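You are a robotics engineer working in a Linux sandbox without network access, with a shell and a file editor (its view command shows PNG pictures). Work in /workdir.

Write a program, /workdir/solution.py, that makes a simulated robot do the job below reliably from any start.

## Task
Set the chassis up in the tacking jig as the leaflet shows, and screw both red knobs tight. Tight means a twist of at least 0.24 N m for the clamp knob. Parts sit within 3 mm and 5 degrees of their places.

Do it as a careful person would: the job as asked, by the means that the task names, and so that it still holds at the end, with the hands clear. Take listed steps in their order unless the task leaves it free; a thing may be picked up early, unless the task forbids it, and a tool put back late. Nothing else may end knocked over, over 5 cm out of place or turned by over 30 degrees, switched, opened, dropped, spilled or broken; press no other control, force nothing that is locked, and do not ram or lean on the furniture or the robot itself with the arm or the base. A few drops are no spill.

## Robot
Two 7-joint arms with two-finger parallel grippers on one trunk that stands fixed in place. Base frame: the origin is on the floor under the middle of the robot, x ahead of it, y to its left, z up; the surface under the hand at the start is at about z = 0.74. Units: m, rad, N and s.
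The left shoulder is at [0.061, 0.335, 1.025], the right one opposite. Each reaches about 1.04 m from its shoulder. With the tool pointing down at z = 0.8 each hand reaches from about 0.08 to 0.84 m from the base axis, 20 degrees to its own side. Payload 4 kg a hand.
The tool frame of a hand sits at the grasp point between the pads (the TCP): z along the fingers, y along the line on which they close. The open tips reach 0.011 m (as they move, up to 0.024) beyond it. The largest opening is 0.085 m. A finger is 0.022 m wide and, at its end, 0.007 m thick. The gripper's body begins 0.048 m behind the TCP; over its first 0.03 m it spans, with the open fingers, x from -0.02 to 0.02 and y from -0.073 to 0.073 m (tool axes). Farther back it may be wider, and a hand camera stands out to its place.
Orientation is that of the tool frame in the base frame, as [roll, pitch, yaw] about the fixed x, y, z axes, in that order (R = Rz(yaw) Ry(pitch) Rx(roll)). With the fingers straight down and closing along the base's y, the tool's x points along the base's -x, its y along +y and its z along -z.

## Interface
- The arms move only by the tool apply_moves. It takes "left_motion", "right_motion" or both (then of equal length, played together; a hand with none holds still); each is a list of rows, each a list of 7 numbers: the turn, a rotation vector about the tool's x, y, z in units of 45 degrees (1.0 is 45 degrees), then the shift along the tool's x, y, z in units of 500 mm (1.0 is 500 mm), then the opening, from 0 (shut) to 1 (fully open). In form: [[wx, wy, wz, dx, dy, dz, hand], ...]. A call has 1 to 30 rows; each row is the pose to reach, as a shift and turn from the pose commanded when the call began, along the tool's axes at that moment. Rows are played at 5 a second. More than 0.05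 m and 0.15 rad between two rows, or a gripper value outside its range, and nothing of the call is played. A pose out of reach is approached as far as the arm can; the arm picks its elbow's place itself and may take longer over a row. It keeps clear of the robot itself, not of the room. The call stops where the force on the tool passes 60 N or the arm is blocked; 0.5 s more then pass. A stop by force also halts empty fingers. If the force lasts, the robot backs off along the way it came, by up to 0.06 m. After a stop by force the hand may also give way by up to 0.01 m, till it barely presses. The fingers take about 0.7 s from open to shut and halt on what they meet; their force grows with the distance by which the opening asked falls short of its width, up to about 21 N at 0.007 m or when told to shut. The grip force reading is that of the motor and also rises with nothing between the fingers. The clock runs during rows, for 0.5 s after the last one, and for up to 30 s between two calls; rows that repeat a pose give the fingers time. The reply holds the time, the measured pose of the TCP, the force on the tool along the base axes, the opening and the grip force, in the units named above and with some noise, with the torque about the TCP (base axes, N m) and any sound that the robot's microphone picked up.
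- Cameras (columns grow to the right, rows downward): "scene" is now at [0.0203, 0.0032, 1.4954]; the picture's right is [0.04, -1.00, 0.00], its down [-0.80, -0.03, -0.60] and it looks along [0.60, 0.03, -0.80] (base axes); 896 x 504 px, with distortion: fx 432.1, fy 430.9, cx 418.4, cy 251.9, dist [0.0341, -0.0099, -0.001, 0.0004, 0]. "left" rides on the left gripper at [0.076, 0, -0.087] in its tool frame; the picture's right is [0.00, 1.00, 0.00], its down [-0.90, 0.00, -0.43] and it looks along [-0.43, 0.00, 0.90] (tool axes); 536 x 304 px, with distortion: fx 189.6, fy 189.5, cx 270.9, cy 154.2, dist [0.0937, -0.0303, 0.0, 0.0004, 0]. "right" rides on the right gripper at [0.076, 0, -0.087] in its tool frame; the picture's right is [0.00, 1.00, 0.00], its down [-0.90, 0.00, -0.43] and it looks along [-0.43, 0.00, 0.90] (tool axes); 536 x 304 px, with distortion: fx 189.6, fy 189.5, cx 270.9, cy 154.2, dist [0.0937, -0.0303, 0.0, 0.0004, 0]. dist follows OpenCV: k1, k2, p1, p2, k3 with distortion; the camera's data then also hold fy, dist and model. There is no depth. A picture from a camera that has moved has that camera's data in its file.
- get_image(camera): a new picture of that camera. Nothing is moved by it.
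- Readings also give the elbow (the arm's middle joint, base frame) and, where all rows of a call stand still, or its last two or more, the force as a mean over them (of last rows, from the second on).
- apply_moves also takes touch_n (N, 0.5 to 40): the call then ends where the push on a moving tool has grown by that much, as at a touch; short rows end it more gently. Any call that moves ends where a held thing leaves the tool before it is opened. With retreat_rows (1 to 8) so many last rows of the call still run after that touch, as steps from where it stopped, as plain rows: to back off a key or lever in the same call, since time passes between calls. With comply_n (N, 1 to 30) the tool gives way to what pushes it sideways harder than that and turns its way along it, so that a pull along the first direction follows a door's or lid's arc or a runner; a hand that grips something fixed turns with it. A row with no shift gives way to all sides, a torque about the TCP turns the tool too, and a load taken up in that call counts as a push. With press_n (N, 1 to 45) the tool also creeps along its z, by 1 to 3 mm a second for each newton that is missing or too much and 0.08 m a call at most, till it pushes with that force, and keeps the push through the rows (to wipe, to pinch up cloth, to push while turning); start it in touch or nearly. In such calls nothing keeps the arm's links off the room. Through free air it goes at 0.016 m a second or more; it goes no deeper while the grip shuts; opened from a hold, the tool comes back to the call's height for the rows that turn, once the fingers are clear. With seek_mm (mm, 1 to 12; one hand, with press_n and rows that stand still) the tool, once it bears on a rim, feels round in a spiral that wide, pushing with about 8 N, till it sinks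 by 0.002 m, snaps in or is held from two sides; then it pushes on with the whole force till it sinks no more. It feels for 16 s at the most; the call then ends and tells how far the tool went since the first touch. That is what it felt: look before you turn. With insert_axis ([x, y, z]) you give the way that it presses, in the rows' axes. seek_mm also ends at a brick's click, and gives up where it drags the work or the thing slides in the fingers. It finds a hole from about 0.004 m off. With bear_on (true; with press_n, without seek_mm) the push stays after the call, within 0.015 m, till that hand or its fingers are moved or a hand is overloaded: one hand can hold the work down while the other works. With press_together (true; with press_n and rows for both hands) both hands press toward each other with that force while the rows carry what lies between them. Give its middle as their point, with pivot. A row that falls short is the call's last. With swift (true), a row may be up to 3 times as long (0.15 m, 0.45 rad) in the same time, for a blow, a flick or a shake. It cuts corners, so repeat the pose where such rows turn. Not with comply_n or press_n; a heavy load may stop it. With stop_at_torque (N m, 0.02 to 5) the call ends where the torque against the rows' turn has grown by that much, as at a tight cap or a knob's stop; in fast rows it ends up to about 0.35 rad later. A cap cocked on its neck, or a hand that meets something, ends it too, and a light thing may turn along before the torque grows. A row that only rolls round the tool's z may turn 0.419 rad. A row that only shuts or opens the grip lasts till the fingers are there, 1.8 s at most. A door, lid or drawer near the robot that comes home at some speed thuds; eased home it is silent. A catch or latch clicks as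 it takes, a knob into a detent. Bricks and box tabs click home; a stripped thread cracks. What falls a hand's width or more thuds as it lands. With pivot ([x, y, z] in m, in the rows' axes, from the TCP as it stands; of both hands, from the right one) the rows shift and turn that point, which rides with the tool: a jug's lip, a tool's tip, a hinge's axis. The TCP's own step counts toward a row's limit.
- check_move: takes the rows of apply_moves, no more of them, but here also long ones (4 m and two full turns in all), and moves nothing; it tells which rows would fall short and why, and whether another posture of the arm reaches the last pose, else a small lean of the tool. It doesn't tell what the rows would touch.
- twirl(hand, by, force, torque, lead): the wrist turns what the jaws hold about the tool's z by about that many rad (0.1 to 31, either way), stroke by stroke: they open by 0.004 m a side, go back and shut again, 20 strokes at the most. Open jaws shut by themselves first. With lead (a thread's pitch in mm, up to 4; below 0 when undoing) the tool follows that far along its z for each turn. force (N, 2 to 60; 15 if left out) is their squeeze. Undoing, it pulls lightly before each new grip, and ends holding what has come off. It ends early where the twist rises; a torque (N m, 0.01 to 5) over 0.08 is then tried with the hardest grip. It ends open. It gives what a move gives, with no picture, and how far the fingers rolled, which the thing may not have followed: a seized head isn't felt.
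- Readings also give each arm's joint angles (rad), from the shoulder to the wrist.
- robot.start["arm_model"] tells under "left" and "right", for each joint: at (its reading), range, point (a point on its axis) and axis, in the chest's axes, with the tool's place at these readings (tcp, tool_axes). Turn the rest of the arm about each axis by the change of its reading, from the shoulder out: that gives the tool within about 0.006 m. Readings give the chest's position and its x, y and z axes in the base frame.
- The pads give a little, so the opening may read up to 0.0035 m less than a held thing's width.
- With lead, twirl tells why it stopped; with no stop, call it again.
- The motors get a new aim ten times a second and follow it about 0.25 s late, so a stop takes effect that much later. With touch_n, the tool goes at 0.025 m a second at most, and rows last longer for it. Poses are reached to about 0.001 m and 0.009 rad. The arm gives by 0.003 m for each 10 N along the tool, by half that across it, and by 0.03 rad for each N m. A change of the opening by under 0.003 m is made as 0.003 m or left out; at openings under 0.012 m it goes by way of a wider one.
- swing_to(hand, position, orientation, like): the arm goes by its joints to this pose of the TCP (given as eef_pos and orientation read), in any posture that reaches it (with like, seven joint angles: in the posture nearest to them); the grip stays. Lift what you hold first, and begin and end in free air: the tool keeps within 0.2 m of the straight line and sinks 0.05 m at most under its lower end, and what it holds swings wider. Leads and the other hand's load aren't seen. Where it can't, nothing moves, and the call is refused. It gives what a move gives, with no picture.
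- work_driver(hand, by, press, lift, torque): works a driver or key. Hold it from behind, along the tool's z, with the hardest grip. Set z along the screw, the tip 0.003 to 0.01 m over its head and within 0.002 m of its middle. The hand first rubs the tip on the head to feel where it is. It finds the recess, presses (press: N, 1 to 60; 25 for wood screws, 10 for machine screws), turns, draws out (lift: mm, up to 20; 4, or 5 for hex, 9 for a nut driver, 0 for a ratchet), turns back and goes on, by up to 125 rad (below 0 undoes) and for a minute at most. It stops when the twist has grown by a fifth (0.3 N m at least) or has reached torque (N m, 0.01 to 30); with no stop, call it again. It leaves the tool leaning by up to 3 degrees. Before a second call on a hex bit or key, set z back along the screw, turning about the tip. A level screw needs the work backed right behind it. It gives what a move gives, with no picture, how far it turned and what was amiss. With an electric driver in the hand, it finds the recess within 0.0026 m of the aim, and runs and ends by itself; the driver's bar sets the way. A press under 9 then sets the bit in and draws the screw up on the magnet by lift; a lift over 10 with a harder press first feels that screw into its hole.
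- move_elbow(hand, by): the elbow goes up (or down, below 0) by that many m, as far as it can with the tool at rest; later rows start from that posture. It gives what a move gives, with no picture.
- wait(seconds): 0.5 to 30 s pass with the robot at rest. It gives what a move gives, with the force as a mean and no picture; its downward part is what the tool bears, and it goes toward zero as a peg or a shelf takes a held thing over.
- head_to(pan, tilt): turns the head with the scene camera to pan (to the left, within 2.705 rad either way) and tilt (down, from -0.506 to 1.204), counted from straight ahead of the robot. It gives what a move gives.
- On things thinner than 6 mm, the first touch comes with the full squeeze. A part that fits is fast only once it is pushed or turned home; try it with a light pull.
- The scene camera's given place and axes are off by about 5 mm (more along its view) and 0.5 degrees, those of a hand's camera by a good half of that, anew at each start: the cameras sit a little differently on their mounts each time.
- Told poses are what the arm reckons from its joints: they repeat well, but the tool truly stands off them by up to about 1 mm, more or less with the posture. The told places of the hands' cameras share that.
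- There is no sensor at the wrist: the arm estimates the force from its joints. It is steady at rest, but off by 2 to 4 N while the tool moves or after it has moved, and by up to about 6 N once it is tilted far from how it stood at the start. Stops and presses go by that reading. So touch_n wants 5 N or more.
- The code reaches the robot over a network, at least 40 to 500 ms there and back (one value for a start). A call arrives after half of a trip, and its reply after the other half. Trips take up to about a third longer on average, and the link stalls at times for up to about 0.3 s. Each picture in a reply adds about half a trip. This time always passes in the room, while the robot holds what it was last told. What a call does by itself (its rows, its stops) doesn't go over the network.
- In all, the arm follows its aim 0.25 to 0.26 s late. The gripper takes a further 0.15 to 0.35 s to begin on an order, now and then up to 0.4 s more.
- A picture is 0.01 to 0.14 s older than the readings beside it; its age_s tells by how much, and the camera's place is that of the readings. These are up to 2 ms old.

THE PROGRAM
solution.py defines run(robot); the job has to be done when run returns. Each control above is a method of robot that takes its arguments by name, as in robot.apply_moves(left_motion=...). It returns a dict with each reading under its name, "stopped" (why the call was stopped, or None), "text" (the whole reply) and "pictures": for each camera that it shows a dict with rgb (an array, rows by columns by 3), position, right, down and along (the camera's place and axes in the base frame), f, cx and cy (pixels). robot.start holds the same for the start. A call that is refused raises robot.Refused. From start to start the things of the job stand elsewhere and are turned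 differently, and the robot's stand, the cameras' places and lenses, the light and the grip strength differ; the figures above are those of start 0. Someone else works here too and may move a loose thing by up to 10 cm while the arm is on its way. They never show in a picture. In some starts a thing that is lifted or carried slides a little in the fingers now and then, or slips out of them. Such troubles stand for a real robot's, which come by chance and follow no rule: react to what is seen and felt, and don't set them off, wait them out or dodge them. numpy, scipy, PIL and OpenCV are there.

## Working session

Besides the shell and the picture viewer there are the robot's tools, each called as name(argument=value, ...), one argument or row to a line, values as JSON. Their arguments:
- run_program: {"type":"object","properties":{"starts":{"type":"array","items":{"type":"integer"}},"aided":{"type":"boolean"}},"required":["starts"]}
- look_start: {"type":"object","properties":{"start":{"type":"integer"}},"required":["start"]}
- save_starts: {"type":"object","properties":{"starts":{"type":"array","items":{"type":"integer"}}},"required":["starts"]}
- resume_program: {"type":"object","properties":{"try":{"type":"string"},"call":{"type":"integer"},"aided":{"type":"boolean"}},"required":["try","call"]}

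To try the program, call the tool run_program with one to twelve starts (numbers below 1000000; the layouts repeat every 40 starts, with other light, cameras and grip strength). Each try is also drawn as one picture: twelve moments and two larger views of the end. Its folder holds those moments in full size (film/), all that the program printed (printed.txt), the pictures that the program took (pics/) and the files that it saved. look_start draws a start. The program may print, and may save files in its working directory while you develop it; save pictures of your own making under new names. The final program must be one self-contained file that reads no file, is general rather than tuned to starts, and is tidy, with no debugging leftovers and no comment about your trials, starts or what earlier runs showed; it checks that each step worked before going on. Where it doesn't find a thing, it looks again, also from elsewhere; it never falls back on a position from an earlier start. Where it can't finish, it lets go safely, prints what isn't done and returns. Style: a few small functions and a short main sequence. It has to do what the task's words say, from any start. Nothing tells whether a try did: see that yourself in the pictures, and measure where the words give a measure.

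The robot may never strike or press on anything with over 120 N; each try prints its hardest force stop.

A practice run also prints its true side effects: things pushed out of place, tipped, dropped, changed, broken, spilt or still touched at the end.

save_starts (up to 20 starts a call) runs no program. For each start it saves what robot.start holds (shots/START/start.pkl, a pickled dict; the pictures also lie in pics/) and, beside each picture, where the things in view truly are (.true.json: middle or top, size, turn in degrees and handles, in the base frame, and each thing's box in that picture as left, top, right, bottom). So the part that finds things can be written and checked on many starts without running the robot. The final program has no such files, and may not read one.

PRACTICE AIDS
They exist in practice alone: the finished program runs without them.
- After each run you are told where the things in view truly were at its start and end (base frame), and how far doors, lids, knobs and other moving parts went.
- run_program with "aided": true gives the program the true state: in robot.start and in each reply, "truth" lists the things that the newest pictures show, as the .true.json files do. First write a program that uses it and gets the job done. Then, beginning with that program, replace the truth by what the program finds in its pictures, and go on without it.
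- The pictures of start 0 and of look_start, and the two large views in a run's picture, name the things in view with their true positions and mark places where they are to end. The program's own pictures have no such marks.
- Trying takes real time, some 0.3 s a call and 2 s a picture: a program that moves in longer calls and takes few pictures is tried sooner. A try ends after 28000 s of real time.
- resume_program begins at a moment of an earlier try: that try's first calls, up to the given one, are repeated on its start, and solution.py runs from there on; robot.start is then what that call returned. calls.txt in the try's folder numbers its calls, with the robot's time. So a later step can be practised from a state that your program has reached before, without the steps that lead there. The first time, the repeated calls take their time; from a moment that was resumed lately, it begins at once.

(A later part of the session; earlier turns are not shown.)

```bash
cd /workdir/dev; cat p4_find.py
```

```text
# ---------------------------------------------------------------- finding the things

def calibrate(views, jig):
    """Fits the mount that these views of one camera share, together with the jig's pose."""
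    mount = views[0].mount

    def placed(x, view):
        mount[:] = x[4:]
        return shifted(jig, x[:3]) @ flat(0, 0, 0, x[3])

    x, share = fit(views, lambda x, view: visible_edges('jig', placed(x, view), view), placed, np.zeros(10),
                   np.array([8 * MM, 8 * MM, 0.3 * MM, 2 * DEG] + [3 * MM] * 3 + [0.4 * DEG] * 3), (9, 7, 5, 3, 2, 2, 2))
    return placed(x, None), share


MATERIAL = {'bar': 'copper', 'strap': 'blue', 'knob': 'red', 'boss': 'brass', 'post': 'black', 'washer': 'steel', 'pin': 'steel'}
# The tilts about its x axis at which a thing can rest on a level floor, in degrees.
RESTS = {'bar': (0, 90), 'strap': (0, 90), 'knob': (0, 47, 90, 180), 'boss': (0, 90), 'post': (0, 90), 'pin': (0, 90, 102),
         'washer': (0,), 'channel': (0,), **dict.fromkeys(PLATES, (90,))}
LEAST_LIKENESS = {'bar': 0.58, 'strap': 0.58, 'knob': 0.55, 'boss': 0.42, 'post': 0.33, 'pin': 0.4, 'washer': 0.4, 'channel': 0.5,
                  **dict.fromkeys(PLATES, 0.55)}
TABLE = 0.74


class Thing:
    """A thing on the bench; it is askew if it does not simply rest on a level floor or stand in its slot."""

    def __init__(self, kind, T, askew=False):
        self.kind, self.T, self.askew, self.placed = kind, T, askew, False
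        self.trail, self.searches = [], 0

    @property
    def middle(self):
        return apply(self.T, SHAPES[self.kind].middle)

    @property
    def cloud(self):
        return apply(self.T, SHAPES[self.kind].cloud)

    @property
    def on_side(self):
        return self.kind in ('bar', 'strap') + PLATES and bool(abs(self.T[2, 1]) > 0.72)

    @property
    def lying(self):
        return self.kind in ROUND and bool(abs(self.T[2, 2]) < 0.5)

    @property
    def on_head(self):
        return self.kind in PLATES and not self.on_side and bool(self.T[2, 2] < 0)


def cells(points, size):
    return (points[..., :2] - BENCH[0, 0]) / size


def height_map(things):
    """The height of the topmost thing over each square millimetre of the bench."""
    heights = np.full(np.multiply(BENCH.shape[:2], round(CELL / MM)), TABLE, np.float32)
    skins = [apply(thing.T, skin) for thing in things for skin in SHAPES[thing.kind].skins]
    for skin in sorted(skins, key=lambda points: points[:, 2].max()):
        hull = cv2.convexHull((cells(skin, MM)[:, ::-1] * 16).round().astype(np.int32))
        cv2.fillConvexPoly(heights, hull, float(skin[:, 2].max()), shift=4)
    return heights


def widened(heights, margin):
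    return cv2.dilate(heights, cv2.getStructuringElement(cv2.MORPH_ELLIPSE, (2 * round(margin / MM) + 1,) * 2))


def height_at(heights, points):
    index = np.clip(cells(points, MM).round().astype(int), 0, np.subtract(heights.shape, 1))
    return heights[index[..., 0], index[..., 1]]


def colour_maps(views, z, screens=()):
    """How much the level z looks like each material, averaged over the views that the screens leave free."""
    total, count, points = dict.fromkeys(views[0].colours, 0), 0.2, level(z)
    for view in views:
        uv = view.project(points)
        weight = sample(view.clear, uv) * np.minimum(0.36 / np.linalg.norm(points - view.eye, axis=2), 1) ** 3
        for screen in screens:
            corners = apply(screen.T, SHAPES[screen.kind].cloud) - view.eye
            shadow = view.eye + corners * np.clip((z - view.eye[2]) / np.minimum(corners[:, 2:], -1e-3), 1, 10)
            cv2.fillConvexPoly(weight, cv2.convexHull(cells(shadow, CELL)[:, ::-1].round().astype(np.int32)), 0)
        total = {name: total[name] + weight * view.colour(name, uv) for name in total}
        count = count + weight
    return {name: (total[name] / count).astype(np.float32) for name in total}


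def likely_spots(kind, maps, allowed, count):
    """The allowed places where the material of this kind is densest, or stands out most from what is around."""
    blur = max(0.3 * SHAPES[kind].radius, 4 * MM) / CELL
    near_by, around = (np.array([cv2.GaussianBlur(colours[MATERIAL[kind]], (0, 0), b) for colours in maps]) for b in (blur, 4 * blur))
    spots = []
    for density in (near_by.max(0), (near_by - 0.8 * around).max(0)):
        peaks = allowed & (density == cv2.dilate(density, np.ones((9, 9)))) & (density > 0.04)
        spots += [spot for spot in BENCH[peaks][np.argsort(-density[peaks])[:count]]
                  if all(np.linalg.norm(spot - other) > 0.007 for other in spots)]
    return spots


def headings(kind, tilt, step):
    """The yaws in which a thing looks different when it is tilted by that much about its x axis."""
    if kind in ROUND and abs(np.sin(tilt)) < 0.1:
        return [0]
    either_way = kind in ('bar', 'boss', 'channel') and abs(np.sin(2 * tilt)) < 0.1
    return np.arange(0, 180 if either_way else 360, step) * DEG


def resting(kind, R, spot, floor=TABLE):
    """The pose with the axes R in which a thing rests on a level floor with its middle over the spot."""
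    shape = SHAPES[kind]
    return pose(np.append(spot, floor - (shape.cloud @ R[2]).min()) - R @ shape.middle * (1, 1, 0), R)


def likeness(kind, T, views, others, shifts=np.zeros((1, 3))):
    """How well edges and colour in the views agree with a thing at T plus each of the shifts."""
    total, count = np.zeros(len(shifts)), 10.0
    for view in views:
        edges = carried(T, visible_edges(kind, T, view, others))
        if len(edges) < 4:
            continue
        uv = view.project(edges[:, :3])
        along = unit(view.project(edges[:, :3] + 1e-4 * edges[:, 3:6]) - uv) @ (1, 1j)
        moved = (view.project(edges[:, :3].mean(0) + shifts) - view.project(edges[:, :3].mean(0)))[:, None]
        sharp = -(sample(view.directions, uv + moved) @ (1, 1j) * along.conj() ** 2).real
        inside = view.project(edges[:, :3] + 2.5 * MM * edges[:, 6:9] * np.where(edges[:, 9:] < 0, 1, -1))
        total += (0.7 * sharp + 0.3 * view.colour(MATERIAL.get(kind, 'grey'), inside + moved)).sum(1)
        count += len(edges)
    return total / count


def best_views(views, point, count):
    return sorted((view for view in views if view.shows(point)[0]), key=lambda view: np.linalg.norm(view.eye - point))[:count]


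def near(things, point, distance):
    return [thing for thing in things if np.linalg.norm((thing.middle - point)[:2]) < distance + SHAPES[thing.kind].radius]


def apart(kind, A, B):
    """The farthest that any point of a thing moves between two poses."""
    return np.linalg.norm(apply(A, SHAPES[kind].cloud) - apply(B, SHAPES[kind].cloud), axis=1).max()


def on_uneven_ground(cloud, heights):
    return np.ptp(height_at(heights, cloud + np.array([(0, 0, 0), X, -X, Y, -Y])[:, None] * 3 * MM)) > 2.5 * MM


def propped(kind, T, heights):
    """Whether a thing at T touches the ground, and the ground is uneven enough to keep it tilted."""
    cloud = apply(T, SHAPES[kind].cloud)
    return (cloud[:, 2] - height_at(heights, cloud)).min() < 2.5 * MM and on_uneven_ground(cloud, heights)


def settle(kind, T, views, others, heights):
    """Fits a thing as resting level, or as clearly tilted where that agrees better with the views; gives pose and share."""
    T, share = fit_pose(kind, T, views, (3, 3, 0.3, 0, 0, 8), (3, 2, 2), others)
    tilted, better = fit_pose(kind, T, views, (3, 3, 3, 10, 10, 8), (4, 3, 2, 2), others)
    distinct = better > share + 0.1 and len(views) > 1 and apart(kind, T, tilted) > 2.5 * MM
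    return (tilted, better - 0.1) if distinct and propped(kind, tilted, heights) else (T, share)


def times_missed(part, misses):
    return sum(miss.kind == part.kind and np.linalg.norm(miss.middle - part.middle) < 0.01 and
               abs(tilt_of(miss.T) - tilt_of(part.T)) < 25 * DEG for miss in misses)


def doubt(part, misses):
    """What speaks against a find: few parts are overturned, and a hand may have missed one that seemed to lie just so."""
    return 0.03 * (part.T[2, 2] < 0.8) + 0.1 * min(times_missed(part, misses), 2)


def lattice(hx, hy, step):
    return np.stack(np.meshgrid(np.arange(-hx, hx + 1e-6, step), np.arange(-hy, hy + 1e-6, step), 0), -1).reshape(-1, 3)


def recognise(kind, spot, views, things, heights, misses):
    """The best pose for a thing of this kind close to the spot, with its likeness."""
    grid = lattice(0.5 * SHAPES[kind].radius + 8 * MM, 12 * MM, 1.5 * MM)
    floors = np.unique(height_at(heights, np.append(spot, 0) + grid).round(3))[:3]
    point = np.append(spot, floors[0] + 8 * MM)
    views, others = best_views(views, point, 5), near(things, point, 0.05)
    fits = []
    for tilt in np.array(RESTS[kind]) * DEG:
        found = []
        for yaw in headings(kind, tilt, 15 if kind in ROUND else 6):
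            T = resting(kind, turn(yaw * Z) @ turn(tilt * X), spot, floors[0])
            shifts = np.array([apply(flat(0, 0, floor - floors[0], yaw), grid) for floor in floors])
            scores = likeness(kind, T, views, [], np.vstack(shifts)).reshape(len(floors), -1)
            found += [(score.max(), shifted(T, shift[score.argmax()])) for score, shift in zip(scores, shifts)]
        for _, T in sorted(found, key=lambda f: -f[0])[:2]:
            T, share = settle(kind, T, views, others, heights)
            score = likeness(kind, T, views, others)[0]
            fits.append((score + 0.25 * share - doubt(Thing(kind, T), misses), score, T))
    return max(fits, key=lambda f: f[0])[1:]


def leaning_poses(kind, spots, heights):
    """Axes in which a thing can come to rest on the ground, each with the places of its middle, over the spots, where it can."""
    shape = SHAPES[kind]
    points = (shape.cloud - shape.middle)[::len(shape.cloud) // 200 + 1]
    rolls = np.arange(-7.5, 61 if kind == 'channel' else 166 if kind in PLATES else 188, 7.5) * DEG
    pitches = np.array([0] if kind in ROUND else [-44, -32, -22, -14, -7, 0, 7, 14, 22, 32, 44]) * DEG
    ground, stride = widened(heights, MM).ravel(), np.array([heights.shape[1], 1])
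    centres = cells(spots, MM).round().astype(int) @ stride
    for yaw in headings(kind, 90 * DEG, 15 if kind in ROUND else 5):
        axes = np.array([[turn(yaw * Z) @ turn(pitch * Y) @ turn(roll * X) for pitch in pitches] for roll in rolls])
        turned_points = (points @ np.swapaxes(axes, -1, -2)).astype(np.float32)
        offsets = (turned_points[..., :2] / MM).round().astype(int) @ stride
        z = np.array([(ground.take(centre + offsets, mode='clip') - turned_points[..., 2]).max(-1) for centre in centres])
        stable = z < minimum_filter(z, (1, 3, 3)) + 0.2 * MM
        stable[:, [0, -1]] = False
        for roll, pitch in np.argwhere(stable.any(0)):
            yield axes[roll, pitch], np.c_[spots[:, :2], z[:, roll, pitch]][stable[:, roll, pitch]]


def rough_likeness(kind, R, middles, views):
    """Like likeness, for a thing with the axes R at many places, and without regard to what hides it."""
    shape, total, count = SHAPES[kind], np.zeros(len(middles)), 10
    for view in views:
        edges = shape.edges(shape.middle + (view.eye - middles.mean(0)) @ R, view.least_facing)
        if len(edges) < 4:
            continue
        edges = carried(pose(-R @ shape.middle, R), edges[::len(edges) // 40 + 1])
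        uv = view.project(middles[:, None] + edges[:, :3])
        along = unit(view.project(middles[:, None] + edges[:, :3] + 1e-4 * edges[:, 3:6]) - uv) @ (1, 1j)
        sharp = -(sample(view.directions, uv) @ (1, 1j) * along.conj() ** 2).real
        colour = view.colour(MATERIAL.get(kind, 'grey'), view.project(middles[:, None] + 0.7 * edges[:, :3]))
        total, count = total + ((0.7 * sharp + 0.3 * colour) * sample(view.clear, uv)).sum(1), count + len(edges)
    return total / count


def for_strays(view, things):
    """The view for judging a part that may lie any way: the edges of these things count for little, and a sheet has to show its face."""
    known = np.zeros(view.rgb.shape[:2], np.float32)
    for thing in things:
        outline = SHAPES[thing.kind].outline(apply(inverse(thing.T), view.eye))
        edges = carried(thing.T, np.vstack([outline, visible_edges(thing.kind, thing.T, view)]))
        dashes = view.project(edges[:, None, :3] + edges[:, None, 3:6] * [[-3 * MM], [3 * MM]])
        cv2.polylines(known, dashes.round().astype(np.int32), False, 1, 3)
    changed = copy.copy(view)
    changed.directions, changed.least_facing = view.directions * (1 - 0.7 * known[..., None]), 0.2
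    return changed


def refit(kind, T, views, others):
    """Fits a thing that may lie any way; gives its likeness, to which hidden edges add little, and its pose."""
    T = fit_pose(kind, T, views, (3, 3, 3, 5, 5, 4), (5, 4, 3, 2, 2), others)[0]
    seen, whole = (sum(len(visible_edges(kind, T, view, hiding)) for view in views) for hiding in (others, ()))
    sunk = np.mean(Thing(kind, T).cloud[:, 2] < TABLE - 3 * MM) > 0.25
    return 0 if sunk else 0.3 + (likeness(kind, T, views, others)[0] - 0.3) * seen / (whole + 20), T


def recognise_askew(kind, point, views, things, guesses):
    """Like recognise, but farther around the point, and for a thing that may lean on others or lie as guessed."""
    others, shifts, found = near(things, point, 0.16), lattice(4 * MM, 4 * MM, 4 * MM), []
    mistakable = [other for other in others if kind not in MATERIAL or other.kind == kind or (other.kind in MATERIAL and not other.placed)]
    views = [for_strays(view, mistakable) for view in views]
    for R, middles in leaning_poses(kind, point + lattice(0.072, 0.072, 0.012), height_map(things)):
        middles = (middles[:, None] + shifts).reshape(-1, 3)
        scores = rough_likeness(kind, R, middles, views)
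        found.append((scores.max(), pose(middles[scores.argmax()] - R @ SHAPES[kind].middle, R)))
    STATE['found'] = sorted(found, key=lambda f: -f[0])  #DBG
    guesses = guesses + [T for _, T in sorted(found, key=lambda f: -f[0])[:40]]
    for _ in range(3):
        score, T = max((refit(kind, T, views, others) for T in guesses), key=lambda f: f[0])
        turns = [*np.array([0 * Z, X, -X, Y, -Y, Z, -Z]) * 5 * DEG, np.pi * T[:3, 1]]
        guesses = [turned(T, vector, Thing(kind, T).middle) for vector in turns]
        guesses += [T @ pose(by * MM * axis) for axis in (X, Z) for by in (-10, -5, 5, 10)]
    return score, T
```

```bash
cd /workdir/dev; cat p5_plan.py p6_move.py
```

```text
# ---------------------------------------------------------------- planning grips

# Width between the pads, the plane midway between them, and the patch that they can touch: half length, foot, top (mm).
GRIPS = {'bar': (16, 0, 54, 0, 12), 'strap': (25, 0, 40, 0, 10), 'channel': (2, 49, 19, 14, 40),
         'wall': (2, 0, 47, 0, 38), 'divider': (2, 0, 47, 0, 38), 'spine': (2, 0, 70, 0, 38),
         'pin': (16, 0, 0, 12, 20), 'boss': (16, 0, 0, 0, 16), 'post': (18, 0, 0, 12, 60),
         'washer': (23, 0, 0, 0, 4), 'knob': (32, 0, 0, 8, 20)}
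SIDE_GRIPS = {'bar': (12, -6, 54, -8, 8), 'strap': (10, -5, 40, -12.5, 12.5), **dict.fromkeys(PLATES, (38, -19, 47, -1, 1))}
MOVABLE = ('bar', 'strap', 'pin', 'boss', 'post', 'knob', 'channel')
Plan = collections.namedtuple('Plan', 'arm start width opening cost pick place', defaults=[None])


@functools.cache
def symmetries(kind):
    """The turns that leave a part looking the same."""
    yaws = range(0, 360, 15) if kind in ROUND else [0] if kind == 'strap' else [0, 180]
    turns = [flat(0, 0, 0, yaw * DEG) for yaw in yaws]
    if kind in ('bar', 'strap', 'boss', 'washer'):
        turns += [T @ pose(Z * SHAPES[kind].height, turn(np.pi * X)) for T in turns]
    return np.array(turns)


def grip_sizes(kind, on_side):
    return np.array((SIDE_GRIPS if on_side else GRIPS)[kind]) * MM


def edge_pinches():
    """Holds of a flat plate by its long edges, with the corners of the pads, since their flat ends would ride over it."""
    poses = [pose((s * x, -0.019, MM), tool_axes(side, s * 35 * DEG * Y)) @ pose((-s * np.cos(side) * 0.011, 0, -tip_length(0.038)))
             for x in (0.007, 0.042) for s in (-1, 1) for side in (0, np.pi)]
    return pose(R=turn(-90 * DEG * X)) @ poses, np.repeat([0, 1.5], 4)


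def end_pinches():
    """Holds of a lying boss by its flat ends."""
    poses = [pose((x * MM, 0, tip_length(0.016) - 5 * MM), tool_axes(side)) for x in (0, -5, 5) for side in (0, np.pi)]
    return pose(0.008 * Z, turn(90 * DEG * X)) @ poses, np.array([1, 1, 2, 2, 2, 2])


@functools.cache
def grips(kind, on_side, on_head):
    """Tool poses in the part's frame that hold it, each with a cost for a small or lopsided hold."""
    if on_side and kind in PLATES:
        return edge_pinches()
    width, plane, half, foot, top = grip_sizes(kind, on_side)
    upright = pose(Z * top, turn(np.pi * X)) if on_head else pose(R=turn(-90 * DEG * on_side * X))
    patch = np.stack(np.meshgrid(np.arange(-half, half + 1e-6, 2 * MM), plane, np.arange(foot + MM / 2, top, MM)), -1).reshape(-1, 3)
    ample = (10 if half else 1) * min(top - foot, 0.024) / MM
    steps = int((half + 0.01) / (4 * MM))
    tips = np.stack(np.meshgrid(np.arange(-steps, steps + 1) * 4 * MM, plane,
                                np.arange(max(foot - 0.0045, top - 0.028), top + 0.008, (1 if top - foot < 0.02 else 3) * MM)), -1).reshape(-1, 3)
    poses, costs = map(list, end_pinches() if kind == 'boss' else ((), ()))
    most, balance = 180 if kind == 'knob' else 135 if kind in ROUND else 60, 0.011 if kind in PLATES else 0.04
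    for side in [0] if kind in ROUND else [0, np.pi]:
        for pitch in [-4, 4, *np.arange(-most, most + 1, 7.5)]:
            R = tool_axes(side, Y * pitch * DEG)
            on_pad = (patch - tips[:, None]) @ R
            touched = (abs(on_pad[..., 0]) < 0.01) & (abs(on_pad[..., 2] + 0.019) < 0.0181)
            count = touched.sum(1) + 1e-6
            lopsided, off_pad = (touched * patch[:, 0]).sum(1) / count, (touched * on_pad[..., 0]).sum(1) / count
            cost = 2 * np.maximum(1 - count / ample, 0) ** 2 + (lopsided / balance) ** 2 + 0.4 * (off_pad / 0.008) ** 2 + 2 * (top - tips[:, 2])
            good = count > 0.24 * ample
            poses += [pose(tip - R[:, 2] * tip_length(width), R) for tip in tips[good]]
            costs += list(cost[good])
    return upright @ np.array(poses), np.array(costs)


class Room:
    """Tells where a hand has room to come down on a part; the tighter the margins, the higher the cost."""

    def __init__(self, others, part, other_hand=None):
        self.other_hand = None if other_hand is None else KDTree(other_hand)
        around, with_part = height_map(others), height_map(others + [part])
        self.maps = [(widened(around, pads * MM), widened(with_part, rest * MM), cost)
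                     for pads, rest, cost in ((1, 1, 4), (2, 5, 0.7), (4, 9, 0))]

    def tips_free(self, poses, width):
        tips = np.array([[x, y * (width / 2 + 3 * MM), tip_length(width)] for x in (-0.011, 0.011) for y in (-1, 1)])
        return above(self.maps[0][0], poses, tips, 0.9 * MM)

    def cost(self, poses, width, opening):
        pads, rest = gripper(round(opening / MM))
        pads = pads.cloud + Z * (tip_length(width) - tip_length(opening))
        costs, free = np.full(len(poses), np.inf), np.ones(len(poses), bool)
        if self.other_hand is not None:
            hands = [apply(T, np.vstack([pads, rest.cloud])) for T in poses]
            free = np.array([np.isinf(self.other_hand.query(hand, distance_upper_bound=0.009)[0]).all() for hand in hands])
        for for_pads, for_rest, cost in self.maps:
            free[free] = above(for_pads, poses[free], pads, 0.9 * MM) & above(for_rest, poses[free], rest.cloud, 4 * MM)
            costs[free] = cost
        return costs


def above(heights, poses, cloud, gap):
    """Whether the points stay that far above the heights, at one pose or at each of several."""
    if poses.ndim > 2 and len(poses) * len(cloud) > 200000:
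        return np.concatenate([above(heights, half, cloud, gap) for half in np.array_split(poses, 2)])
    points = cloud @ np.swapaxes(poses[..., :3, :3], -1, -2) + poses[..., None, :3, 3]
    return (points[..., 2] > height_at(heights, points) + gap).all(-1)


def strain(arm, poses, easy_lean, rise):
    """A cost for leaning, rolling and stretching at tool poses; infinite where they or the way up are out of reach."""
    lean, camera_low = np.arccos(np.clip(-poses[..., 2, 2], -1, 1)), np.maximum(-poses[..., 2, 0], 0)
    reach, _, roll = arm.posture(poses)
    raised = poses.copy()
    raised[..., 2, 3] += rise
    cost = (lean / easy_lean) ** 2 + camera_low ** 2 + 0.04 * roll ** 2 + 0.3 * ramp(reach, 0.70, REACH)
    return np.where(arm.reaches(poses) & arm.reaches(raised) & (lean < 61 * DEG), cost, np.inf)


def swings(part):
    """The pose of a part, then poses into which closing fingers swing it; each with the width to span and a cost."""
    width, _, _, foot, top = grip_sizes(part.kind, part.on_side)
    yield part.T, width, 0
    if part.kind == 'spine' and not part.askew:
        for roll in (2, -2, 4, -4, 6, -6):
            yield part.T @ pose(R=turn(roll * DEG * X)), width + 0.004, (roll / 5) ** 2
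    elif part.kind in ('bar', 'strap') or (part.kind == 'post' and part.lying):
        pivot = apply(part.T, Z * (foot + top) / 2) if part.kind in ROUND else part.middle
        for yaw in np.array([15, -15, 30, -30, 45, -45]) * DEG:
            yield turned(part.T, yaw * Z, pivot), (width + 0.026 * abs(np.sin(yaw))) / np.cos(yaw), 2 + 4 * yaw ** 2


def reach_costs(arm, tools, room, width, easy_lean, rise):
    free, costs = tools[..., 2, 2] < -0.48, np.full(tools.shape[:2], np.inf)
    free[free] = room.tips_free(tools[free], width)
    costs[free] = strain(arm, tools[free], easy_lean, rise)
    return costs


def cheapest_grip(costs, ends, width, opening, limit):
    """The grip under the cost limit that leaves the hand room at both ends, as (cost, pick, place), or None."""
    bound, best = costs + sum(strains.min(1) for _, _, strains in ends), None
    for k in np.argsort(bound)[:3000]:
        if bound[k] >= limit - 0.02:
            break
        total, chosen = costs[k], []
        for tools, room, strains in ends:
            usable = np.isfinite(strains[k])
            options = strains[k][usable] + room.cost(tools[k][usable], width, opening)
            total += options.min()
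            chosen.append(tools[k][usable][options.argmin()])
            if total >= limit:
                break
        else:
            limit, best = total, (total, *chosen)
    return best


def release_height(kind, entry):
    """How far above its target a part leaves the fingers, or a knob meets its stud."""
    return entry if kind == 'knob' and entry else 0.003 if kind in ('boss', 'washer') else 0


def plan_transfer(arms, part, others, target=None, entry=None, other_hand=None):
    """The easiest way for an arm to take the part, and to set it at the target if there is one; None if there is no way.

    A seat in the jig has an entry height, a place on the table has none.
    """
    kind, width, floor = part.kind, grip_sizes(part.kind, part.on_side)[0], height_map(others)
    poses, costs = grips(kind, part.on_side, part.on_head)
    if kind == 'knob' and entry:
        on_axis = abs(poses[:, 0, 3] + (poses[:, 2, 3] - 0.014) * poses[:, 0, 2]) < MM
        costs = np.where(on_axis & (poses[:, 2, 2] < -np.cos(8 * DEG)), costs + (poses[:, 0, 2] / 0.07) ** 2, np.inf)
    at_target = {arm: [] for arm in arms}
    if target is not None:
        easy_lean, way_in = (30 * DEG, entry - release_height(kind, entry) + 0.006) if entry else (45 * DEG, 0.02)
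        target = shifted(target, Z * release_height(kind, entry))
        places, room = target @ symmetries(kind) @ poses[:, None], Room(others, Thing(kind, target))
        at_target = {arm: [(places, room, reach_costs(arm, places, room, width, easy_lean, way_in))] for arm in arms}
    best, room = None, Room(others, part, other_hand)
    for start, span, extra in swings(part):
        if extra >= 2 and kind not in ROUND:
            costs = np.where(abs(poses[:, 0, 3] + tip_length(width) * poses[:, 0, 2]) < 0.013, costs, np.inf)
        if (best and extra >= best.cost) or (extra >= 2 and not above(floor, start, SHAPES[kind].cloud, -3 * MM)):
            continue
        picks = start @ symmetries(kind) @ poses[:, None]
        for arm in arms:
            ends = [(picks, room, reach_costs(arm, picks, room, width, 45 * DEG, 0.025))] + at_target[arm]
            for opening, tight in ((max(span + 0.011, 0.014), 0), (max(span + 0.006, 0.012), 0.5)):
                found = cheapest_grip(costs + extra + tight, ends, width, opening, best.cost if best else np.inf)
                if found:
                    best = Plan(arm, start, width, opening, *found)
    return best


def cost_of(plan):
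    return plan.cost if plan else 99


# ---------------------------------------------------------------- getting about

class Cell:
    """The robot and what it knows of the bench."""

    def __init__(self, robot):
        self.robot, self.arms = robot, [Arm(robot, 'left'), Arm(robot, 'right')]
        self.things, self.jig, self.misses, self.traces = [], None, [], []
        self.sweeps, self.rack_pulled = 0, False

    def other(self, arm):
        return self.arms[arm is self.arms[0]]

    def besides(self, part):
        return [thing for thing in self.things if thing is not part]

    def every(self, *kinds):
        return [thing for thing in self.things if thing.kind in kinds]

    def loose(self, *kinds):
        return [thing for thing in self.every(*kinds or GRIPS) if not thing.placed]

    def missing(self, kind):
        return (1 if kind in ('channel', 'spine') else 2) - len(self.every(kind))


def bulk(arm):
    """Points on the hand and its load, in the tool frame."""
    clouds = [shape.cloud for gap in {arm.gap, max(arm.gap, arm.opening)} for shape in gripper(round(gap / MM))]
    return np.vstack(clouds + ([apply(arm.hold, SHAPES[arm.load.kind].cloud)] if arm.load else []))


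def route(cell, arm, T):
    """Rows that go up, across and down to T, no higher than the things on the bench require; None if there are none."""
    heights, cloud = widened(height_map(cell.besides(arm.load)), 0.011), bulk(arm)
    if np.linalg.norm((T - arm.aim)[:2, 3]) > 0.15:
        heights = np.maximum(heights, TABLE + 0.065)
    clearance = 0.022 if arm.load else 0.012  # a load may slide down in the fingers
    for z in np.arange(max(arm.aim[2, 3], T[2, 3]), 1.2, 0.012):
        A, B = (arm.drawn_in(shifted(P, Z * (z - P[2, 3]))) for P in (arm.aim, T))
        out = ((A + B)[:3, 3] / 2 - arm.shoulder) * (1, 1, 0)
        ways = [arm.between(A, B)]
        for P in (A, B):
            via = pose(arm.shoulder * (1, 1, 0) + 0.52 * unit(out) + z * Z, tool_axes(heading_and_lean(P[:3, :3])[0]))
            ways.append(arm.between(A, via) + arm.between(via, B))
        lead = min(0.13, arm.elbow_lead(A), arm.elbow_lead(B)) - 0.015
        for way in ways[:1 if np.linalg.norm(A - B) < 0.2 and z < 1.0 else 3]:
            poses = np.array([A] + way)
            if (arm.reaches(poses[1:], 12 * DEG).all() and arm.elbow_lead(poses).min() > lead and
                    above(heights, poses, cloud, clearance).all()):
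                return arm.between(arm.aim, A, 0.025) + [A] + way + [B] + arm.between(B, T, 0.025)


def travel(cell, arm, T):
    """Takes an arm to T with the other one out of its way; an awkward posture is first set right at the side."""
    if not cell.other(arm).parked:
        park(cell, cell.other(arm))
    for last_try in (False, True):
        path = arm.joints[5] >= 0 and route(cell, arm, T)
        if not path:
            log('AWKWARD', arm.side, arm.T[:3, 3], np.array(arm.posture(arm.T)), T[:3, 3], np.array(arm.posture(T)), arm.joints)  #DBG
            park(cell, arm)
            path = route(cell, arm, T)
        if not path:
            raise Trouble('no free way for the arm')
        arm.parked = False
        try:
            return drive(arm, path)
        except Trouble as trouble:
            if last_try or trouble.part or arm.joints[5] >= 0:
                raise


def drive(arm, path):
    """Plays a path, lets the arm settle, and makes sure that it has arrived."""
    def miss():
        return np.linalg.norm((arm.T - path[-1])[:3, 3])

    stopped = arm.play(path + path[-1:] * 2)
    if not stopped and miss() > 0.002:
        log('redrive', arm.side, (arm.T - path[-1])[:3, 3] * 1000, arm.joints)  #DBG
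        arm.aim = arm.T
        stopped = arm.move(path[-1], 0.01)
    arm.aim = halfway(arm.aim, arm.T)  # rows count from the commanded pose, which the readings tell only roughly
    if stopped or miss() > 0.006:
        log('drive', arm.side, arm.T[:3, 3] * 1000, path[-1][:3, 3] * 1000, arm.joints, stopped, said(arm))  #DBG
        raise Trouble(f'the {arm.side} arm did not get through: {stopped or "out of reach"}')


def park(cell, arm):
    """Takes an arm to the side, and back into an easy posture if it has drifted out of it."""
    path, free_air = route(cell, arm, arm.home), shifted(arm.aim, Z * max(0.98 - arm.aim[2, 3], 0))
    stopped = arm.play(path or arm.between(arm.aim, free_air, 0.025))
    if stopped:
        raise Trouble(f'the {arm.side} arm did not get to the side: {stopped}')
    if not path or abs(arm.joints - EASY_POSTURE).max() > 0.7:
        log('swing', arm.side, arm.joints)  #DBG
        arm.swing_home()
    arm.parked = True


def facing_axes(arm, point):
    """Tool axes with which the arm looks at a point with ease."""
    out = (point - arm.shoulder) * (1, 1, 0)
    lean = np.clip((np.linalg.norm(out) - 0.62) / WRIST_TO_TCP, 0.2, 0.8)
    return tool_axes(np.arctan2(out[1], out[0]), lean * np.cross(unit(out), Z))


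def nearer_arm(cell, point):
    return min(cell.arms, key=lambda arm: np.linalg.norm(point - arm.shoulder))


def close_views(cell, arm, point, R, distance=0.075):
    """Two views of a point with the tool axes R: one from aside, and then one along the fingers."""
    heights, cloud, views = widened(height_map(cell.besides(arm.load)), 0.008), bulk(arm), []
    for offsets in ([(-0.04, 0.055, -0.02), (-0.04, -0.055, -0.02), (0, 0.055, -0.03), (0, -0.055, -0.03)], [(0, 0, 0)]):
        options = [arm.drawn_in(pose(point + R @ (offset - Z * (distance + more)) + Z * more, R))
                   for more in np.arange(0, 0.16, 0.01) for offset in offsets]
        T = next((T for T in options if arm.reaches(T, 8 * DEG) and above(heights, T, cloud, 0.008)), None)
        if T is not None:
            travel(cell, arm, T)
            views.append(arm.look())
    return views
```

```bash
cd /workdir/dev; cat p7_survey.py; sed -n 1,200p p8_work.py
```

```text
# ---------------------------------------------------------------- surveying

IN_RACK = [('wall', flat(-0.02, 0.057, 0.008)), ('wall', flat(-0.02, 0.019, 0.008)), ('divider', flat(-0.02, -0.019, 0.008)),
           ('divider', flat(-0.02, -0.057, 0.008)), ('spine', flat(0.064, 0, 0.008, np.pi / 2))]
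ON_BLOCK = np.array([(0.026, -0.025, 0), (0.078, -0.025, 0)])


def find_jig(cell):
    """Finds the jig in the first pictures, and sets each hand's camera right by it."""
    pictures = cell.robot.start['pictures']
    views = [View(pictures['scene'])] + [View(pictures[arm.side], tool=arm.T) for arm in cell.arms]
    for arm in cell.arms:
        park(cell, arm)
    views.append(View(cell.robot.get_image(camera='scene')['pictures']['scene']))
    rough = search_bench(SHAPES['jig'].marks, views, TABLE + 0.02, range(-120, -59, 2))[1]
    found = []
    for arm in cell.arms:
        views = []
        for heading, ahead, aside in ((95, 15, 0), (50, 20, 20), (-10, 20, 0), (-60, 10, -15), (-115, 20, 0)):
            out = unit((rough[:3, 3] - arm.shoulder) * (1, 1, 0))
            R = tool_axes(arm.sign * heading * DEG, (ahead * np.cross(out, Z) + aside * arm.sign * out) * DEG)
            T = pose(rough[:3, 3] - 0.17 * R[:, 2], R)
            travel(cell, arm, arm.drawn_in(shifted(T, Z * max(0.91 - T[2, 3], 0))))
            views.append(arm.look())
        T, share = calibrate(views, search_bench(SHAPES['jig'].marks, views, TABLE + 0.02, range(-120, -59, 2))[1])
        log('cal', arm.side, T[:3, 3] * 1000, yaw_of(T) / DEG, share, arm.mount * 1000)  #DBG
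        if share < 0.6:
            raise Trouble('the jig was not found')
        found.append(T)
    cell.jig = halfway(*found)
    cell.things.append(Thing('jig', cell.jig))


def sweep(cell):
    """Views of the whole bench from both hands, high enough to clear anything on it, and each time from other places."""
    views, rows = [], ((-0.22, 12), (-0.09, 18), (0.03, 25), (0.14, 38))
    shift = np.array([(0, 0, 0), (0.06, -0.05, 0), (-0.06, -0.02, 0)][cell.sweeps % 3])
    cell.sweeps += 1
    for arm, columns in zip(cell.arms, ((-0.08, -0.32), (0.18, 0.42))):
        arm.opening = WIDE
        for right, order in zip(columns, (1, -1)):
            for ahead, lean in rows[::order]:
                T = pose(apply(cell.jig, shift + (right, ahead, 0.17)), tool_axes(0, -Y * lean * DEG))
                travel(cell, arm, arm.drawn_in(T))
                views.append(arm.look())
    return views


def find_large(cell, kind, views, yaws, allowed, extra=()):
    if cell.every(kind):
        return
    score, T = search_bench(np.vstack([SHAPES[kind].marks, *extra]), views, TABLE, yaws, allowed)
    if kind in ('rack', 'block', 'channel'):
        T = fit_pose(kind, T, best_views(views, T[:3, 3], 5), (4, 4, 0, 0, 0, 2))[0]
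    log('large', kind, round(score, 2), T[:2, 3], round(yaw_of(T) / DEG))  #DBG
    if score - doubt(Thing(kind, T), cell.misses) > {'leaflet': 0.15, 'bin': 0.15, 'channel': 0.42}.get(kind, 0.33):
        cell.things.append(Thing(kind, T))


def is_new(part, known):
    """Whether a find is none of the known things; from above, a washer looks much like a standing pin."""
    return all(np.linalg.norm((part.middle - other.middle)[:2 if {part.kind, other.kind} == {'pin', 'washer'} else 3]) >
               (0.015 if MATERIAL.get(other.kind) == MATERIAL.get(part.kind) else 0.011) for other in known)


def find_plates(cell, rack, views):
    slots = [Thing(kind, rack.T @ T) for kind, T in IN_RACK]
    for kind in PLATES:
        cell.things = [thing for thing in cell.things if thing.askew or thing not in cell.loose(kind)]
        fits = [fit_pose(kind, slot.T, views, (2, 2, 0, 0, 0, 1), (3, 2, 2), [rack] + [other for other in slots if other is not slot])
                for slot in slots if slot.kind == kind]
        log('plate', kind, [round(float(f[1]), 2) for f in fits])  #DBG
        found = [Thing(kind, T) for T, share in sorted(fits, key=lambda f: -f[1]) if share - doubt(Thing(kind, T), cell.misses) > 0.57]
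        cell.things += [plate for plate in found if is_new(plate, cell.every(*PLATES))][:cell.missing(kind)]


def credible(cell, kind, finds, heights):
    """The distinct, unburied parts among (likeness, pose) finds, as (trust, likeness, part), the most trusted first."""
    rated, kept = [], cell.every(*MATERIAL)
    for score, T in finds:
        part = Thing(kind, T)
        if score > 0.3 and np.mean(part.cloud[:, 2] > height_at(heights, part.cloud) - MM) > 0.4:
            rated.append((score - 2 * doubt(part, cell.misses), score, part))
    for trust, score, part in sorted(rated, key=lambda find: -find[0]):
        if is_new(part, kept):
            kept.append(part)
            yield trust, score, part


def find_small(cell, kind, views, spots):
    """Adds the missing parts of a kind from among the spots; looks closely where the views leave doubt."""
    heights, missing = height_map(cell.things), cell.missing(kind)
    found = list(credible(cell, kind, [recognise(kind, spot, views, cell.things, heights, cell.misses) for spot in spots], heights))
    log('small', kind, *[f'{s:.2f} {p.middle} {tilt_of(p.T) / DEG:.0f};' for s, _, p in found[:3]])  #DBG
    trusts = [trust for trust, _, _ in found] + [0] * 3
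    if trusts[missing - 1] < max(0.6, trusts[missing] + 0.12):
        finds = []
        for trust, score, part in found[:missing + 2]:
            if trust < 0.7:
                arm = nearer_arm(cell, part.middle)
                with contextlib.suppress(Trouble):
                    close = close_views(cell, arm, part.middle, facing_axes(arm, part.middle), 0.11)
                    score, part.T = recognise(kind, part.middle[:2], close, cell.things, heights, cell.misses)
            finds.append((score, part.T))
        found = list(credible(cell, kind, finds, heights))
        log('  close', kind, *[f'{s:.2f} {p.middle} {tilt_of(p.T) / DEG:.0f};' for s, _, p in found])  #DBG
    cell.things += [part for _, score, part in found if score > LEAST_LIKENESS[kind]][:missing]
    cell.traces += [part for _, _, part in found[:missing] if part not in cell.things]


def search_around(cell, trace):
    """Searches closely around a trace, each further time a little aside; gives how convincing its find is, and the find."""
    point = trace.middle + 0.07 * (trace.searches > 1) * turn(2.4 * trace.searches * Z)[0]
    heights, kind, arm, views = height_map(cell.things), trace.kind, nearer_arm(cell, point), []
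    point[2], arm.opening, trace.searches = height_at(heights, point).clip(max=TABLE + 0.04), WIDE, trace.searches + 1
    for spin in (-40, 40):
        R = turn(spin * DEG * Z) @ facing_axes(arm, point)
        views += close_views(cell, arm, point - 0.03 * R[:, 0], R, 0.12)
    guesses = [shifted(seat, Z * entry * share) for seat_kind, seat, entry in open_seats(cell) for share in (0, 0.4, 0.8)
               if seat_kind == kind and np.linalg.norm((seat[:3, 3] - point)[:2]) < 0.1]
    score, T = recognise_askew(kind, point, views, cell.things, guesses)
    part = Thing(kind, T)
    sunk = (height_at(heights, part.cloud) - part.cloud[:, 2]).max() > 7 * MM
    part.askew = kind not in MATERIAL or sunk or on_uneven_ground(part.cloud, heights)
    log('ASKEW', part.kind, round(score, 2), part.middle * 1000, T[2, :3], part.askew, 'trace', point * 1000, true(part))  #DBG
    views and [keep(view, part.kind, T, 'askew') for view in views[::3]]  #DBG
    edge_on = kind in PLATES and abs(T[2, 1]) < 0.5  # any straight edge looks much like that
    return score - doubt(part, cell.misses) - max(LEAST_LIKENESS[kind], 0.46) - 0.2 * edge_on / trace.searches, part


def follow(cell, traces):
    """Searches where parts were last known or something like them shows, and adds the best finds."""
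    finds = []
    for trace in traces:
        if sum(margin > 0.15 and part.kind == trace.kind for margin, part in finds) < cell.missing(trace.kind):
            with contextlib.suppress(Trouble):
                finds.append(search_around(cell, trace))
    for margin, part in sorted(finds, key=lambda find: -find[0]):
        if margin > 0 and cell.missing(part.kind) and is_new(part, cell.loose() + cell.every(part.kind)):
            cell.things.append(part)


def distinct(traces, distance):
    kept = []
    for trace in traces:
        if all(np.linalg.norm((trace.middle - other.middle)[:2]) > distance for other in kept if other.kind == trace.kind):
            kept.append(trace)
    return kept


def find_again(cell, part):
    """Forgets where a part is, and searches for it close by and back along its way; tells whether it was found."""
    traces = distinct([Thing(part.kind, T) for T in part.trail[:1] + [part.T] + part.trail[1:]], 0.06)
    cell.things, cell.traces = cell.besides(part), traces + cell.traces
    follow(cell, traces)
    return not cell.missing(part.kind)


def trace_flat_plate(cell, kind, views, allowed):
    half = SHAPES[kind].radius / MM
    outline = np.vstack([SHAPES[kind].face, line((-half, 38, 0), (half, 38, 0), Y)])
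    score, T = max((search_bench(outline, views, TABLE + z, range(0, 360, 5), allowed) for z in (0.002, 0.012, 0.022)),
                   key=lambda found: found[0])
    log('flat', kind, round(score, 2), T[:3, 3])  #DBG
    if score > 0.34:
        cell.traces.insert(0, Thing(kind, T @ pose(R=turn(-90 * DEG * X))))


def find_missing(cell, views):
    """Adds what the views show of the things that are not yet known."""
    right, ahead, _ = np.moveaxis(apply(inverse(cell.jig), level(TABLE)), -1, 0)
    bench = (abs(right - 0.03) < 0.62) & (-0.37 < ahead) & (ahead < 0.41)

    def bare(things, margin):
        return bench & (height_at(widened(height_map(things), margin), BENCH) < TABLE + MM)

    blue = cv2.GaussianBlur(colour_maps(views, TABLE + 0.04)['blue'], (0, 0), 12)
    plates = [carried(T, SHAPES[kind].marks[::3]) for kind, T in IN_RACK if not cell.every(kind)]
    find_large(cell, 'leaflet', views, range(-110, -69, 2), bench & (0.12 < ahead) & (ahead < 0.3))
    find_large(cell, 'bin', views, range(-120, -59, 3), bench * ramp(blue, 0.2, 0.8))
    find_large(cell, 'rack', views, range(0, 360, 3), bare(cell.things, 0.03), plates)
    find_large(cell, 'block', views, range(0, 360, 3), bare(cell.things, 0.03))
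    find_large(cell, 'channel', views, range(0, 180, 3), bare(cell.things, 0.03))
    for rack in cell.every('rack'):
        find_plates(cell, rack, best_views(views, rack.middle, 4))
    for kind in filter(cell.missing, PLATES):
        trace_flat_plate(cell, kind, views, bare(cell.every('leaflet', 'bin', *PLATES), 0.002))
    screens = cell.every('leaflet', 'bin')
    maps = [colour_maps(views, TABLE + z, screens) for z in (0.01, 0.028, 0.05)]
    for block in cell.every('block') if cell.missing('washer') else ():
        find_small(cell, 'washer', views, apply(block.T, ON_BLOCK)[:, :2])
    for kind in MATERIAL:
        if cell.missing(kind):
            find_small(cell, kind, views, likely_spots(kind, maps, bare(screens, 0.006), 10 if MATERIAL[kind] == 'steel' else 5))


def survey(cell):
    """Looks over the bench and finds anew everything that is neither in its place nor known to lie askew."""
    views = sweep(cell)
    cell.traces += cell.loose()
    cell.things = [thing for thing in cell.things if thing.placed or thing.askew or thing.kind == 'jig']
    find_missing(cell, views)
    known = cell.loose()
    cell.traces = [trace for trace in distinct(known + cell.traces, 0.02) if trace not in known and cell.missing(trace.kind)]
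    follow(cell, sorted(cell.traces, key=lambda trace: trace.searches)[:3])
    if any(map(cell.missing, GRIPS)):
        find_missing(cell, views + sweep(cell))


# ---------------------------------------------------------------- handling parts

def seats(right, ahead, height, yaw=0):
    return [flat(s * right * MM, s * ahead * MM, height * MM, (yaw + 90 - 90 * s) * DEG) for s in ((-1, 1) if right else (1,))]


# The leaflet's steps: the part, its seats on the jig, and how far above its seat it first meets the others.
STEPS = [('bar', seats(72, 0, -4, 90), 0.004), ('pin', seats(48, 24, -12), 0.012), ('channel', seats(0, 0, 8), 0.024),
         ('boss', seats(48, 24, 10), 0.022), ('wall', seats(72, 0, 10, 90), 0.038), ('divider', seats(24, 0, 10, 90), 0.038),
         ('spine', seats(0, 0, 10), 0.038), ('post', seats(134, 0, -12), 0.012), ('strap', seats(105, 0, 48), 0.032),
         ('washer', seats(104, 0, 58), 0.022), ('knob', seats(104, 0, 62), 0.018)]
TOUCH, PITCH, TORQUE = 7, 1.25, 0.33


def look_again(cell, part, plan):
    """Finds the part closely from where the hand will come down on it; the ends of a lying one are told apart from above."""
    arm, others = plan.arm, cell.besides(part)
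    arm.opening = max(plan.opening, 0.04)
    look = functools.partial(close_views, cell, arm, part.middle, distance=0.075 if part.kind in MATERIAL else 0.11)
    from_above = facing_axes(arm, part.middle)
    views = (look(from_above) if part.lying else []) + look(plan.pick[:3, :3]) or look(from_above)
    if part.askew:
        score, T = refit(part.kind, part.T, views, near(others, part.middle, 0.08))
    elif part.kind in MATERIAL:
        score, T = recognise(part.kind, part.middle[:2], views, others, height_map(others), cell.misses)
    else:
        T, score = fit_pose(part.kind, part.T, views, (3, 3, 0.3, 0, 0, 2), (5, 3, 2, 2), near(others, part.middle, 0.05))
    log('again', part.kind, round(score, 2), (Thing(part.kind, T).middle - part.middle) * 1000, 'tilt', round(tilt_of(T) / DEG), len(views), true(Thing(part.kind, T)))  #DBG
    views and keep(views[-1], part.kind, T, 'again')  #DBG
    if score < LEAST_LIKENESS[part.kind] - 0.1 * part.askew:
        cell.misses.append(Thing(part.kind, part.T))
        raise Trouble(f'the {part.kind} is no longer where it was', part if part.askew else None)
    part.T = T


def rise(arm, by, step=0.01):
    drive(arm, arm.between(arm.aim, shifted(arm.aim, Z * by), step))


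def close_on(arm, part, plan):
    """Shuts the fingers; tells whether they hold the part, which is then the arm's load."""
    arm.grip(0)
    log('gap', arm.gap, arm.force)  #DBG
    if max(plan.width - 2.5 * MM, MM) < arm.gap < plan.width + (1 if part.kind in ROUND else 2) * MM:
        hold = inverse(arm.T) @ plan.start
        arm.load, arm.hold = part, shifted(hold, Y * ((inverse(plan.pick) @ plan.start)[1, 3] - hold[1, 3]))
    return arm.load is part


def way_out(T):
    """The direction between the pads that comes nearest to straight up."""
    return unit(Z - T[2, 1] * T[:3, 1])


def take(cell, part, plan):
    """Comes down on the part and closes the fingers on it; where it is thin and lies flat, they go on down to the floor."""
    arm, out = plan.arm, way_out(plan.pick)
    thin = part.kind == 'washer' or (part.on_side and part.kind in PLATES)
    shut_tips, open_tips = ((apply(plan.pick, gripper(round(gap / MM))[0].cloud) @ out).min() for gap in (plan.width, plan.opening))
    to_floor = thin * max(shut_tips - (part.cloud @ out).min() + 1.5 * MM, 0)
    arm.opening = plan.opening
    travel(cell, arm, arm.drawn_in(shifted(plan.pick, out * ((part.cloud @ out).max() - open_tips + 0.008))))
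    stopped = arm.move(shifted(plan.pick, -out * to_floor), 0.005, touch_n=TOUCH)
    log('down', (arm.T[:3, 3] - plan.pick[:3, 3]) * 1000, stopped)  #DBG
    if (arm.T - plan.pick)[:3, 3] @ out > 0.002 or not close_on(arm, part, plan):
        cell.misses.append(Thing(part.kind, part.T))
        let_go(arm, plan.opening)
        raise Trouble(f'the fingers did not get hold of the {part.kind}', part)


def let_go(arm, opening):
    arm.load = None
    arm.grip(opening)
    away = way_out(arm.aim) * (0.03 + 0.03 * abs(arm.aim[2, 1]))
    drive(arm, arm.between(arm.aim, shifted(arm.aim, away), 0.01))


def check_hold(arm, view):
    """Measures how the load sits in the fingers, as far as the hand's own camera can tell."""
    kind, axes = arm.load.kind, arm.T[:3, :3]
    if kind == 'channel':
        guesses, spread = [pose(R=turn(droop * DEG * X)) for droop in (0, -1, 1, -2, 2)], (0.7, 0.7, 0.7, 0.7, 0.7, 0.5)
    elif kind in PLATES and abs(arm.hold[2, 1]) > 0.7:
        guesses, spread = [np.eye(4)], (2, 0.7, 1, 2, 3, 1)
    else:
        guesses, spread = [pose(y * MM * Y) for y in (0, -0.7, 0.7)], (0.3, 0.7, 0, 0, 0, 0.5)
    fits = [fit_pose(kind, arm.T @ guess @ arm.hold, [view], spread, (3, 2, 2), axes=axes) for guess in guesses]
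    slid = kind not in PLATES and max(share for _, share in fits) < (0.78 if kind == 'channel' else 0.65)
    for drop in np.arange(4, 25, 2) * MM if slid else ():
        T, share = fit_pose(kind, shifted(arm.T @ arm.hold, -Z * drop), [view], np.maximum(spread, (0, 0, 0.7, 0, 1, 0)), (3, 2, 2), axes=axes)
        fits.append((T, share - 0.15))
    T, share = max(fits, key=lambda found: found[1])
    log('hold', round(share, 2), delta(kind, T, arm.T @ arm.hold, axes), arm.gap, true(Thing(kind, T)))  #DBG
    keep(view, kind, T, 'hold')  #DBG
    if share > 0.4:
        arm.hold = inverse(arm.T) @ T


def line_up(cell, arm, target, entry):
    """Brings the load just over its way in; gives the target as this arm sees it there."""
    placed, aim, views = [thing for thing in cell.things if thing.placed], target, []
    for height in (entry + 0.03, entry + 0.006):
        T = arm.drawn_in(shifted(aim, Z * height) @ inverse(arm.hold))
        drive(arm, arm.between(arm.aim, T, 0.01)) if views else travel(cell, arm, T)
        views.append(arm.look())
        check_hold(arm, views[-1])
        hiding = placed + [Thing(arm.load.kind, arm.T @ arm.hold)]
        moved = fit_pose('jig', cell.jig, views, (2, 2, 0.7, 0.1, 0.1, 0.3), (5, 3, 2, 2), hiding)[0] @ inverse(cell.jig)
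        log('jig', (moved @ target - target)[:3, 3] * 1000, yaw_of(moved) / DEG, 'bias', arm.bias * 1000)  #DBG
        for channel in cell.every('channel') if arm.load.kind in PLATES else ():  # it has some play on the pins
            moved = fit_pose('channel', moved @ channel.T, views, (1, 1, 0.3, 0.1, 0.1, 0.4), (3, 2, 2),
                             [thing for thing in hiding if thing is not channel])[0] @ inverse(channel.T)
            log('channel', (moved @ target - target)[:3, 3] * 1000, yaw_of(moved) / DEG)  #DBG
        aim = moved @ target
    return aim


def lower(arm, target, start, beyond=2.5 * MM, touch=TOUCH):
    """Lowers the load from `start` above the target until it touches; gives how far above the target it then is."""
    T = target @ inverse(arm.hold)
    drive(arm, arm.between(arm.aim, arm.drawn_in(shifted(T, Z * start)), 0.005))
    stopped = arm.move(shifted(T, -Z * beyond), 0.003, touch_n=touch)
    log('lower', (arm.T @ arm.hold - target)[:3, 3] * 1000, turn_of(arm.T[:3, :3] @ T[:3, :3].T) / DEG, arm.force, bool(stopped))  #DBG
    return arm.T[2, 3] - T[2, 3]


def feel_in(arm, target):
    arm.play([arm.aim] * 3, press_n=10, seek_mm=3, insert_axis=(-arm.aim[2, :3]).tolist())
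    log('seek', (arm.T @ arm.hold - target)[:3, 3] * 1000, arm.force, arm.reply['stopped'])  #DBG
    return (arm.T @ arm.hold - target)[2, 3]


def lay_bar(arm, target):
    """Dips one end of a bar into its pocket, draws it against the pocket's end, and lets the other end down."""
    lead = target[:3, 0] * np.copysign(1, inverse(arm.hold)[0, 3])
    dipped = shifted(turned(target, 3 * DEG * np.cross(Z, lead), target[:3, 3] + 0.055 * lead), -0.004 * lead)
    if lower(arm, dipped, 0.007) > 1.7 * MM:
        feel_in(arm, dipped)
    stopped = arm.move(shifted(arm.aim, 0.012 * lead), 0.002, touch_n=10)
    off = (arm.T @ arm.hold - target)[:3, 3] @ lead
    log('draw', off * 1000, arm.force, bool(stopped))  #DBG
    target = shifted(target, lead * np.clip(off - 0.3 * MM, -0.003, 0.003))
    lower(arm, target, 0.002)
    return feel_in(arm, target)


def stand_aside(cell, arm, target):
    """Stands the load on a bare place of the table, tilted as it is at the target."""
    stops = np.array([resting(arm.load.kind, turn(yaw * DEG * Z) @ target[:3, :3], spot)
                      for spot in free_spots(cell, arm.load) for yaw in range(0, 360, 45)])
    tools, heights = stops @ inverse(arm.hold), widened(height_map(cell.besides(arm.load)), 0.008)
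    for stop in stops[np.argsort(strain(arm, tools, 45 * DEG, 0.03) + 20 * ~above(heights, tools, bulk(arm), -3 * MM))[:3]]:
        with contextlib.suppress(Trouble):
            if arm.load:
                travel(cell, arm, arm.drawn_in(shifted(stop, Z * 0.025) @ inverse(arm.hold)))
                lower(arm, stop, 0.025, 0.012, 14)
                arm.load.T = stop
            return


def meeting_pose(arm):
    """Where a plate is shown: in mid-air, with its face toward this arm and its top edge toward the other."""
    return pose((0.45, 0, 0.89), turn(arm.sign * 40 * DEG * X))


@contextlib.contextmanager
def showing(cell, arm, T):
    """Keeps the arm at the tool pose T while the other one comes to its load."""
    travel(cell, arm, T)
    arm.load.T, arm.parked = arm.T @ arm.hold, True
    try:
        yield cell.other(arm)
    finally:
        arm.parked = False


def inspect_plate(cell, arm):
    """Measures how a plate has slid in the fingers with the other hand's camera, since their own sees it edge-on."""
    plate, face_on = arm.load, meeting_pose(cell.other(arm))
    tools = face_on @ symmetries(plate.kind) @ inverse(arm.hold)
    with showing(cell, arm, tools[strain(arm, tools, 45 * DEG, 0).argmin()]) as other:
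        other.opening = WIDE
        views = close_views(cell, other, plate.middle, tool_axes(0, arm.sign * 40 * DEG * X), 0.1)
    guesses = [shifted(turned(plate.T, tilt * DEG * plate.T[:3, 1], arm.T[:3, 3]), plate.T[:3, :3] @ (x, 0, z) * MM)
               for tilt in range(-15, 16, 5) for x in range(-8, 9, 4) for z in range(-12, 9, 4)]
    fits = [fit_pose(plate.kind, T, views, (3, 1, 3, 0.3, 4, 0.3), (4, 3, 2, 2), axes=plate.T[:3, :3]) for T in guesses]
    T, share = max(fits, key=lambda found: found[1])
    log('INSPECT', round(share, 2), delta(plate.kind, T, plate.T, plate.T[:3, :3]), true(Thing(plate.kind, T)))  #DBG
    views and [keep(view, plate.kind, T, 'inspect') for view in views]  #DBG
    if share > 0.45:
        arm.hold = inverse(arm.T) @ T
        arm.hold[1, 3] = 0


def insert(cell, arm, target, entry):
    """Brings the load to its seat and lowers it home, feeling for the way in where it sticks."""
    kind = arm.load.kind
    home = -4 * MM if kind == 'knob' else 2.5 * MM if kind == 'bar' else 4.5 * MM
```

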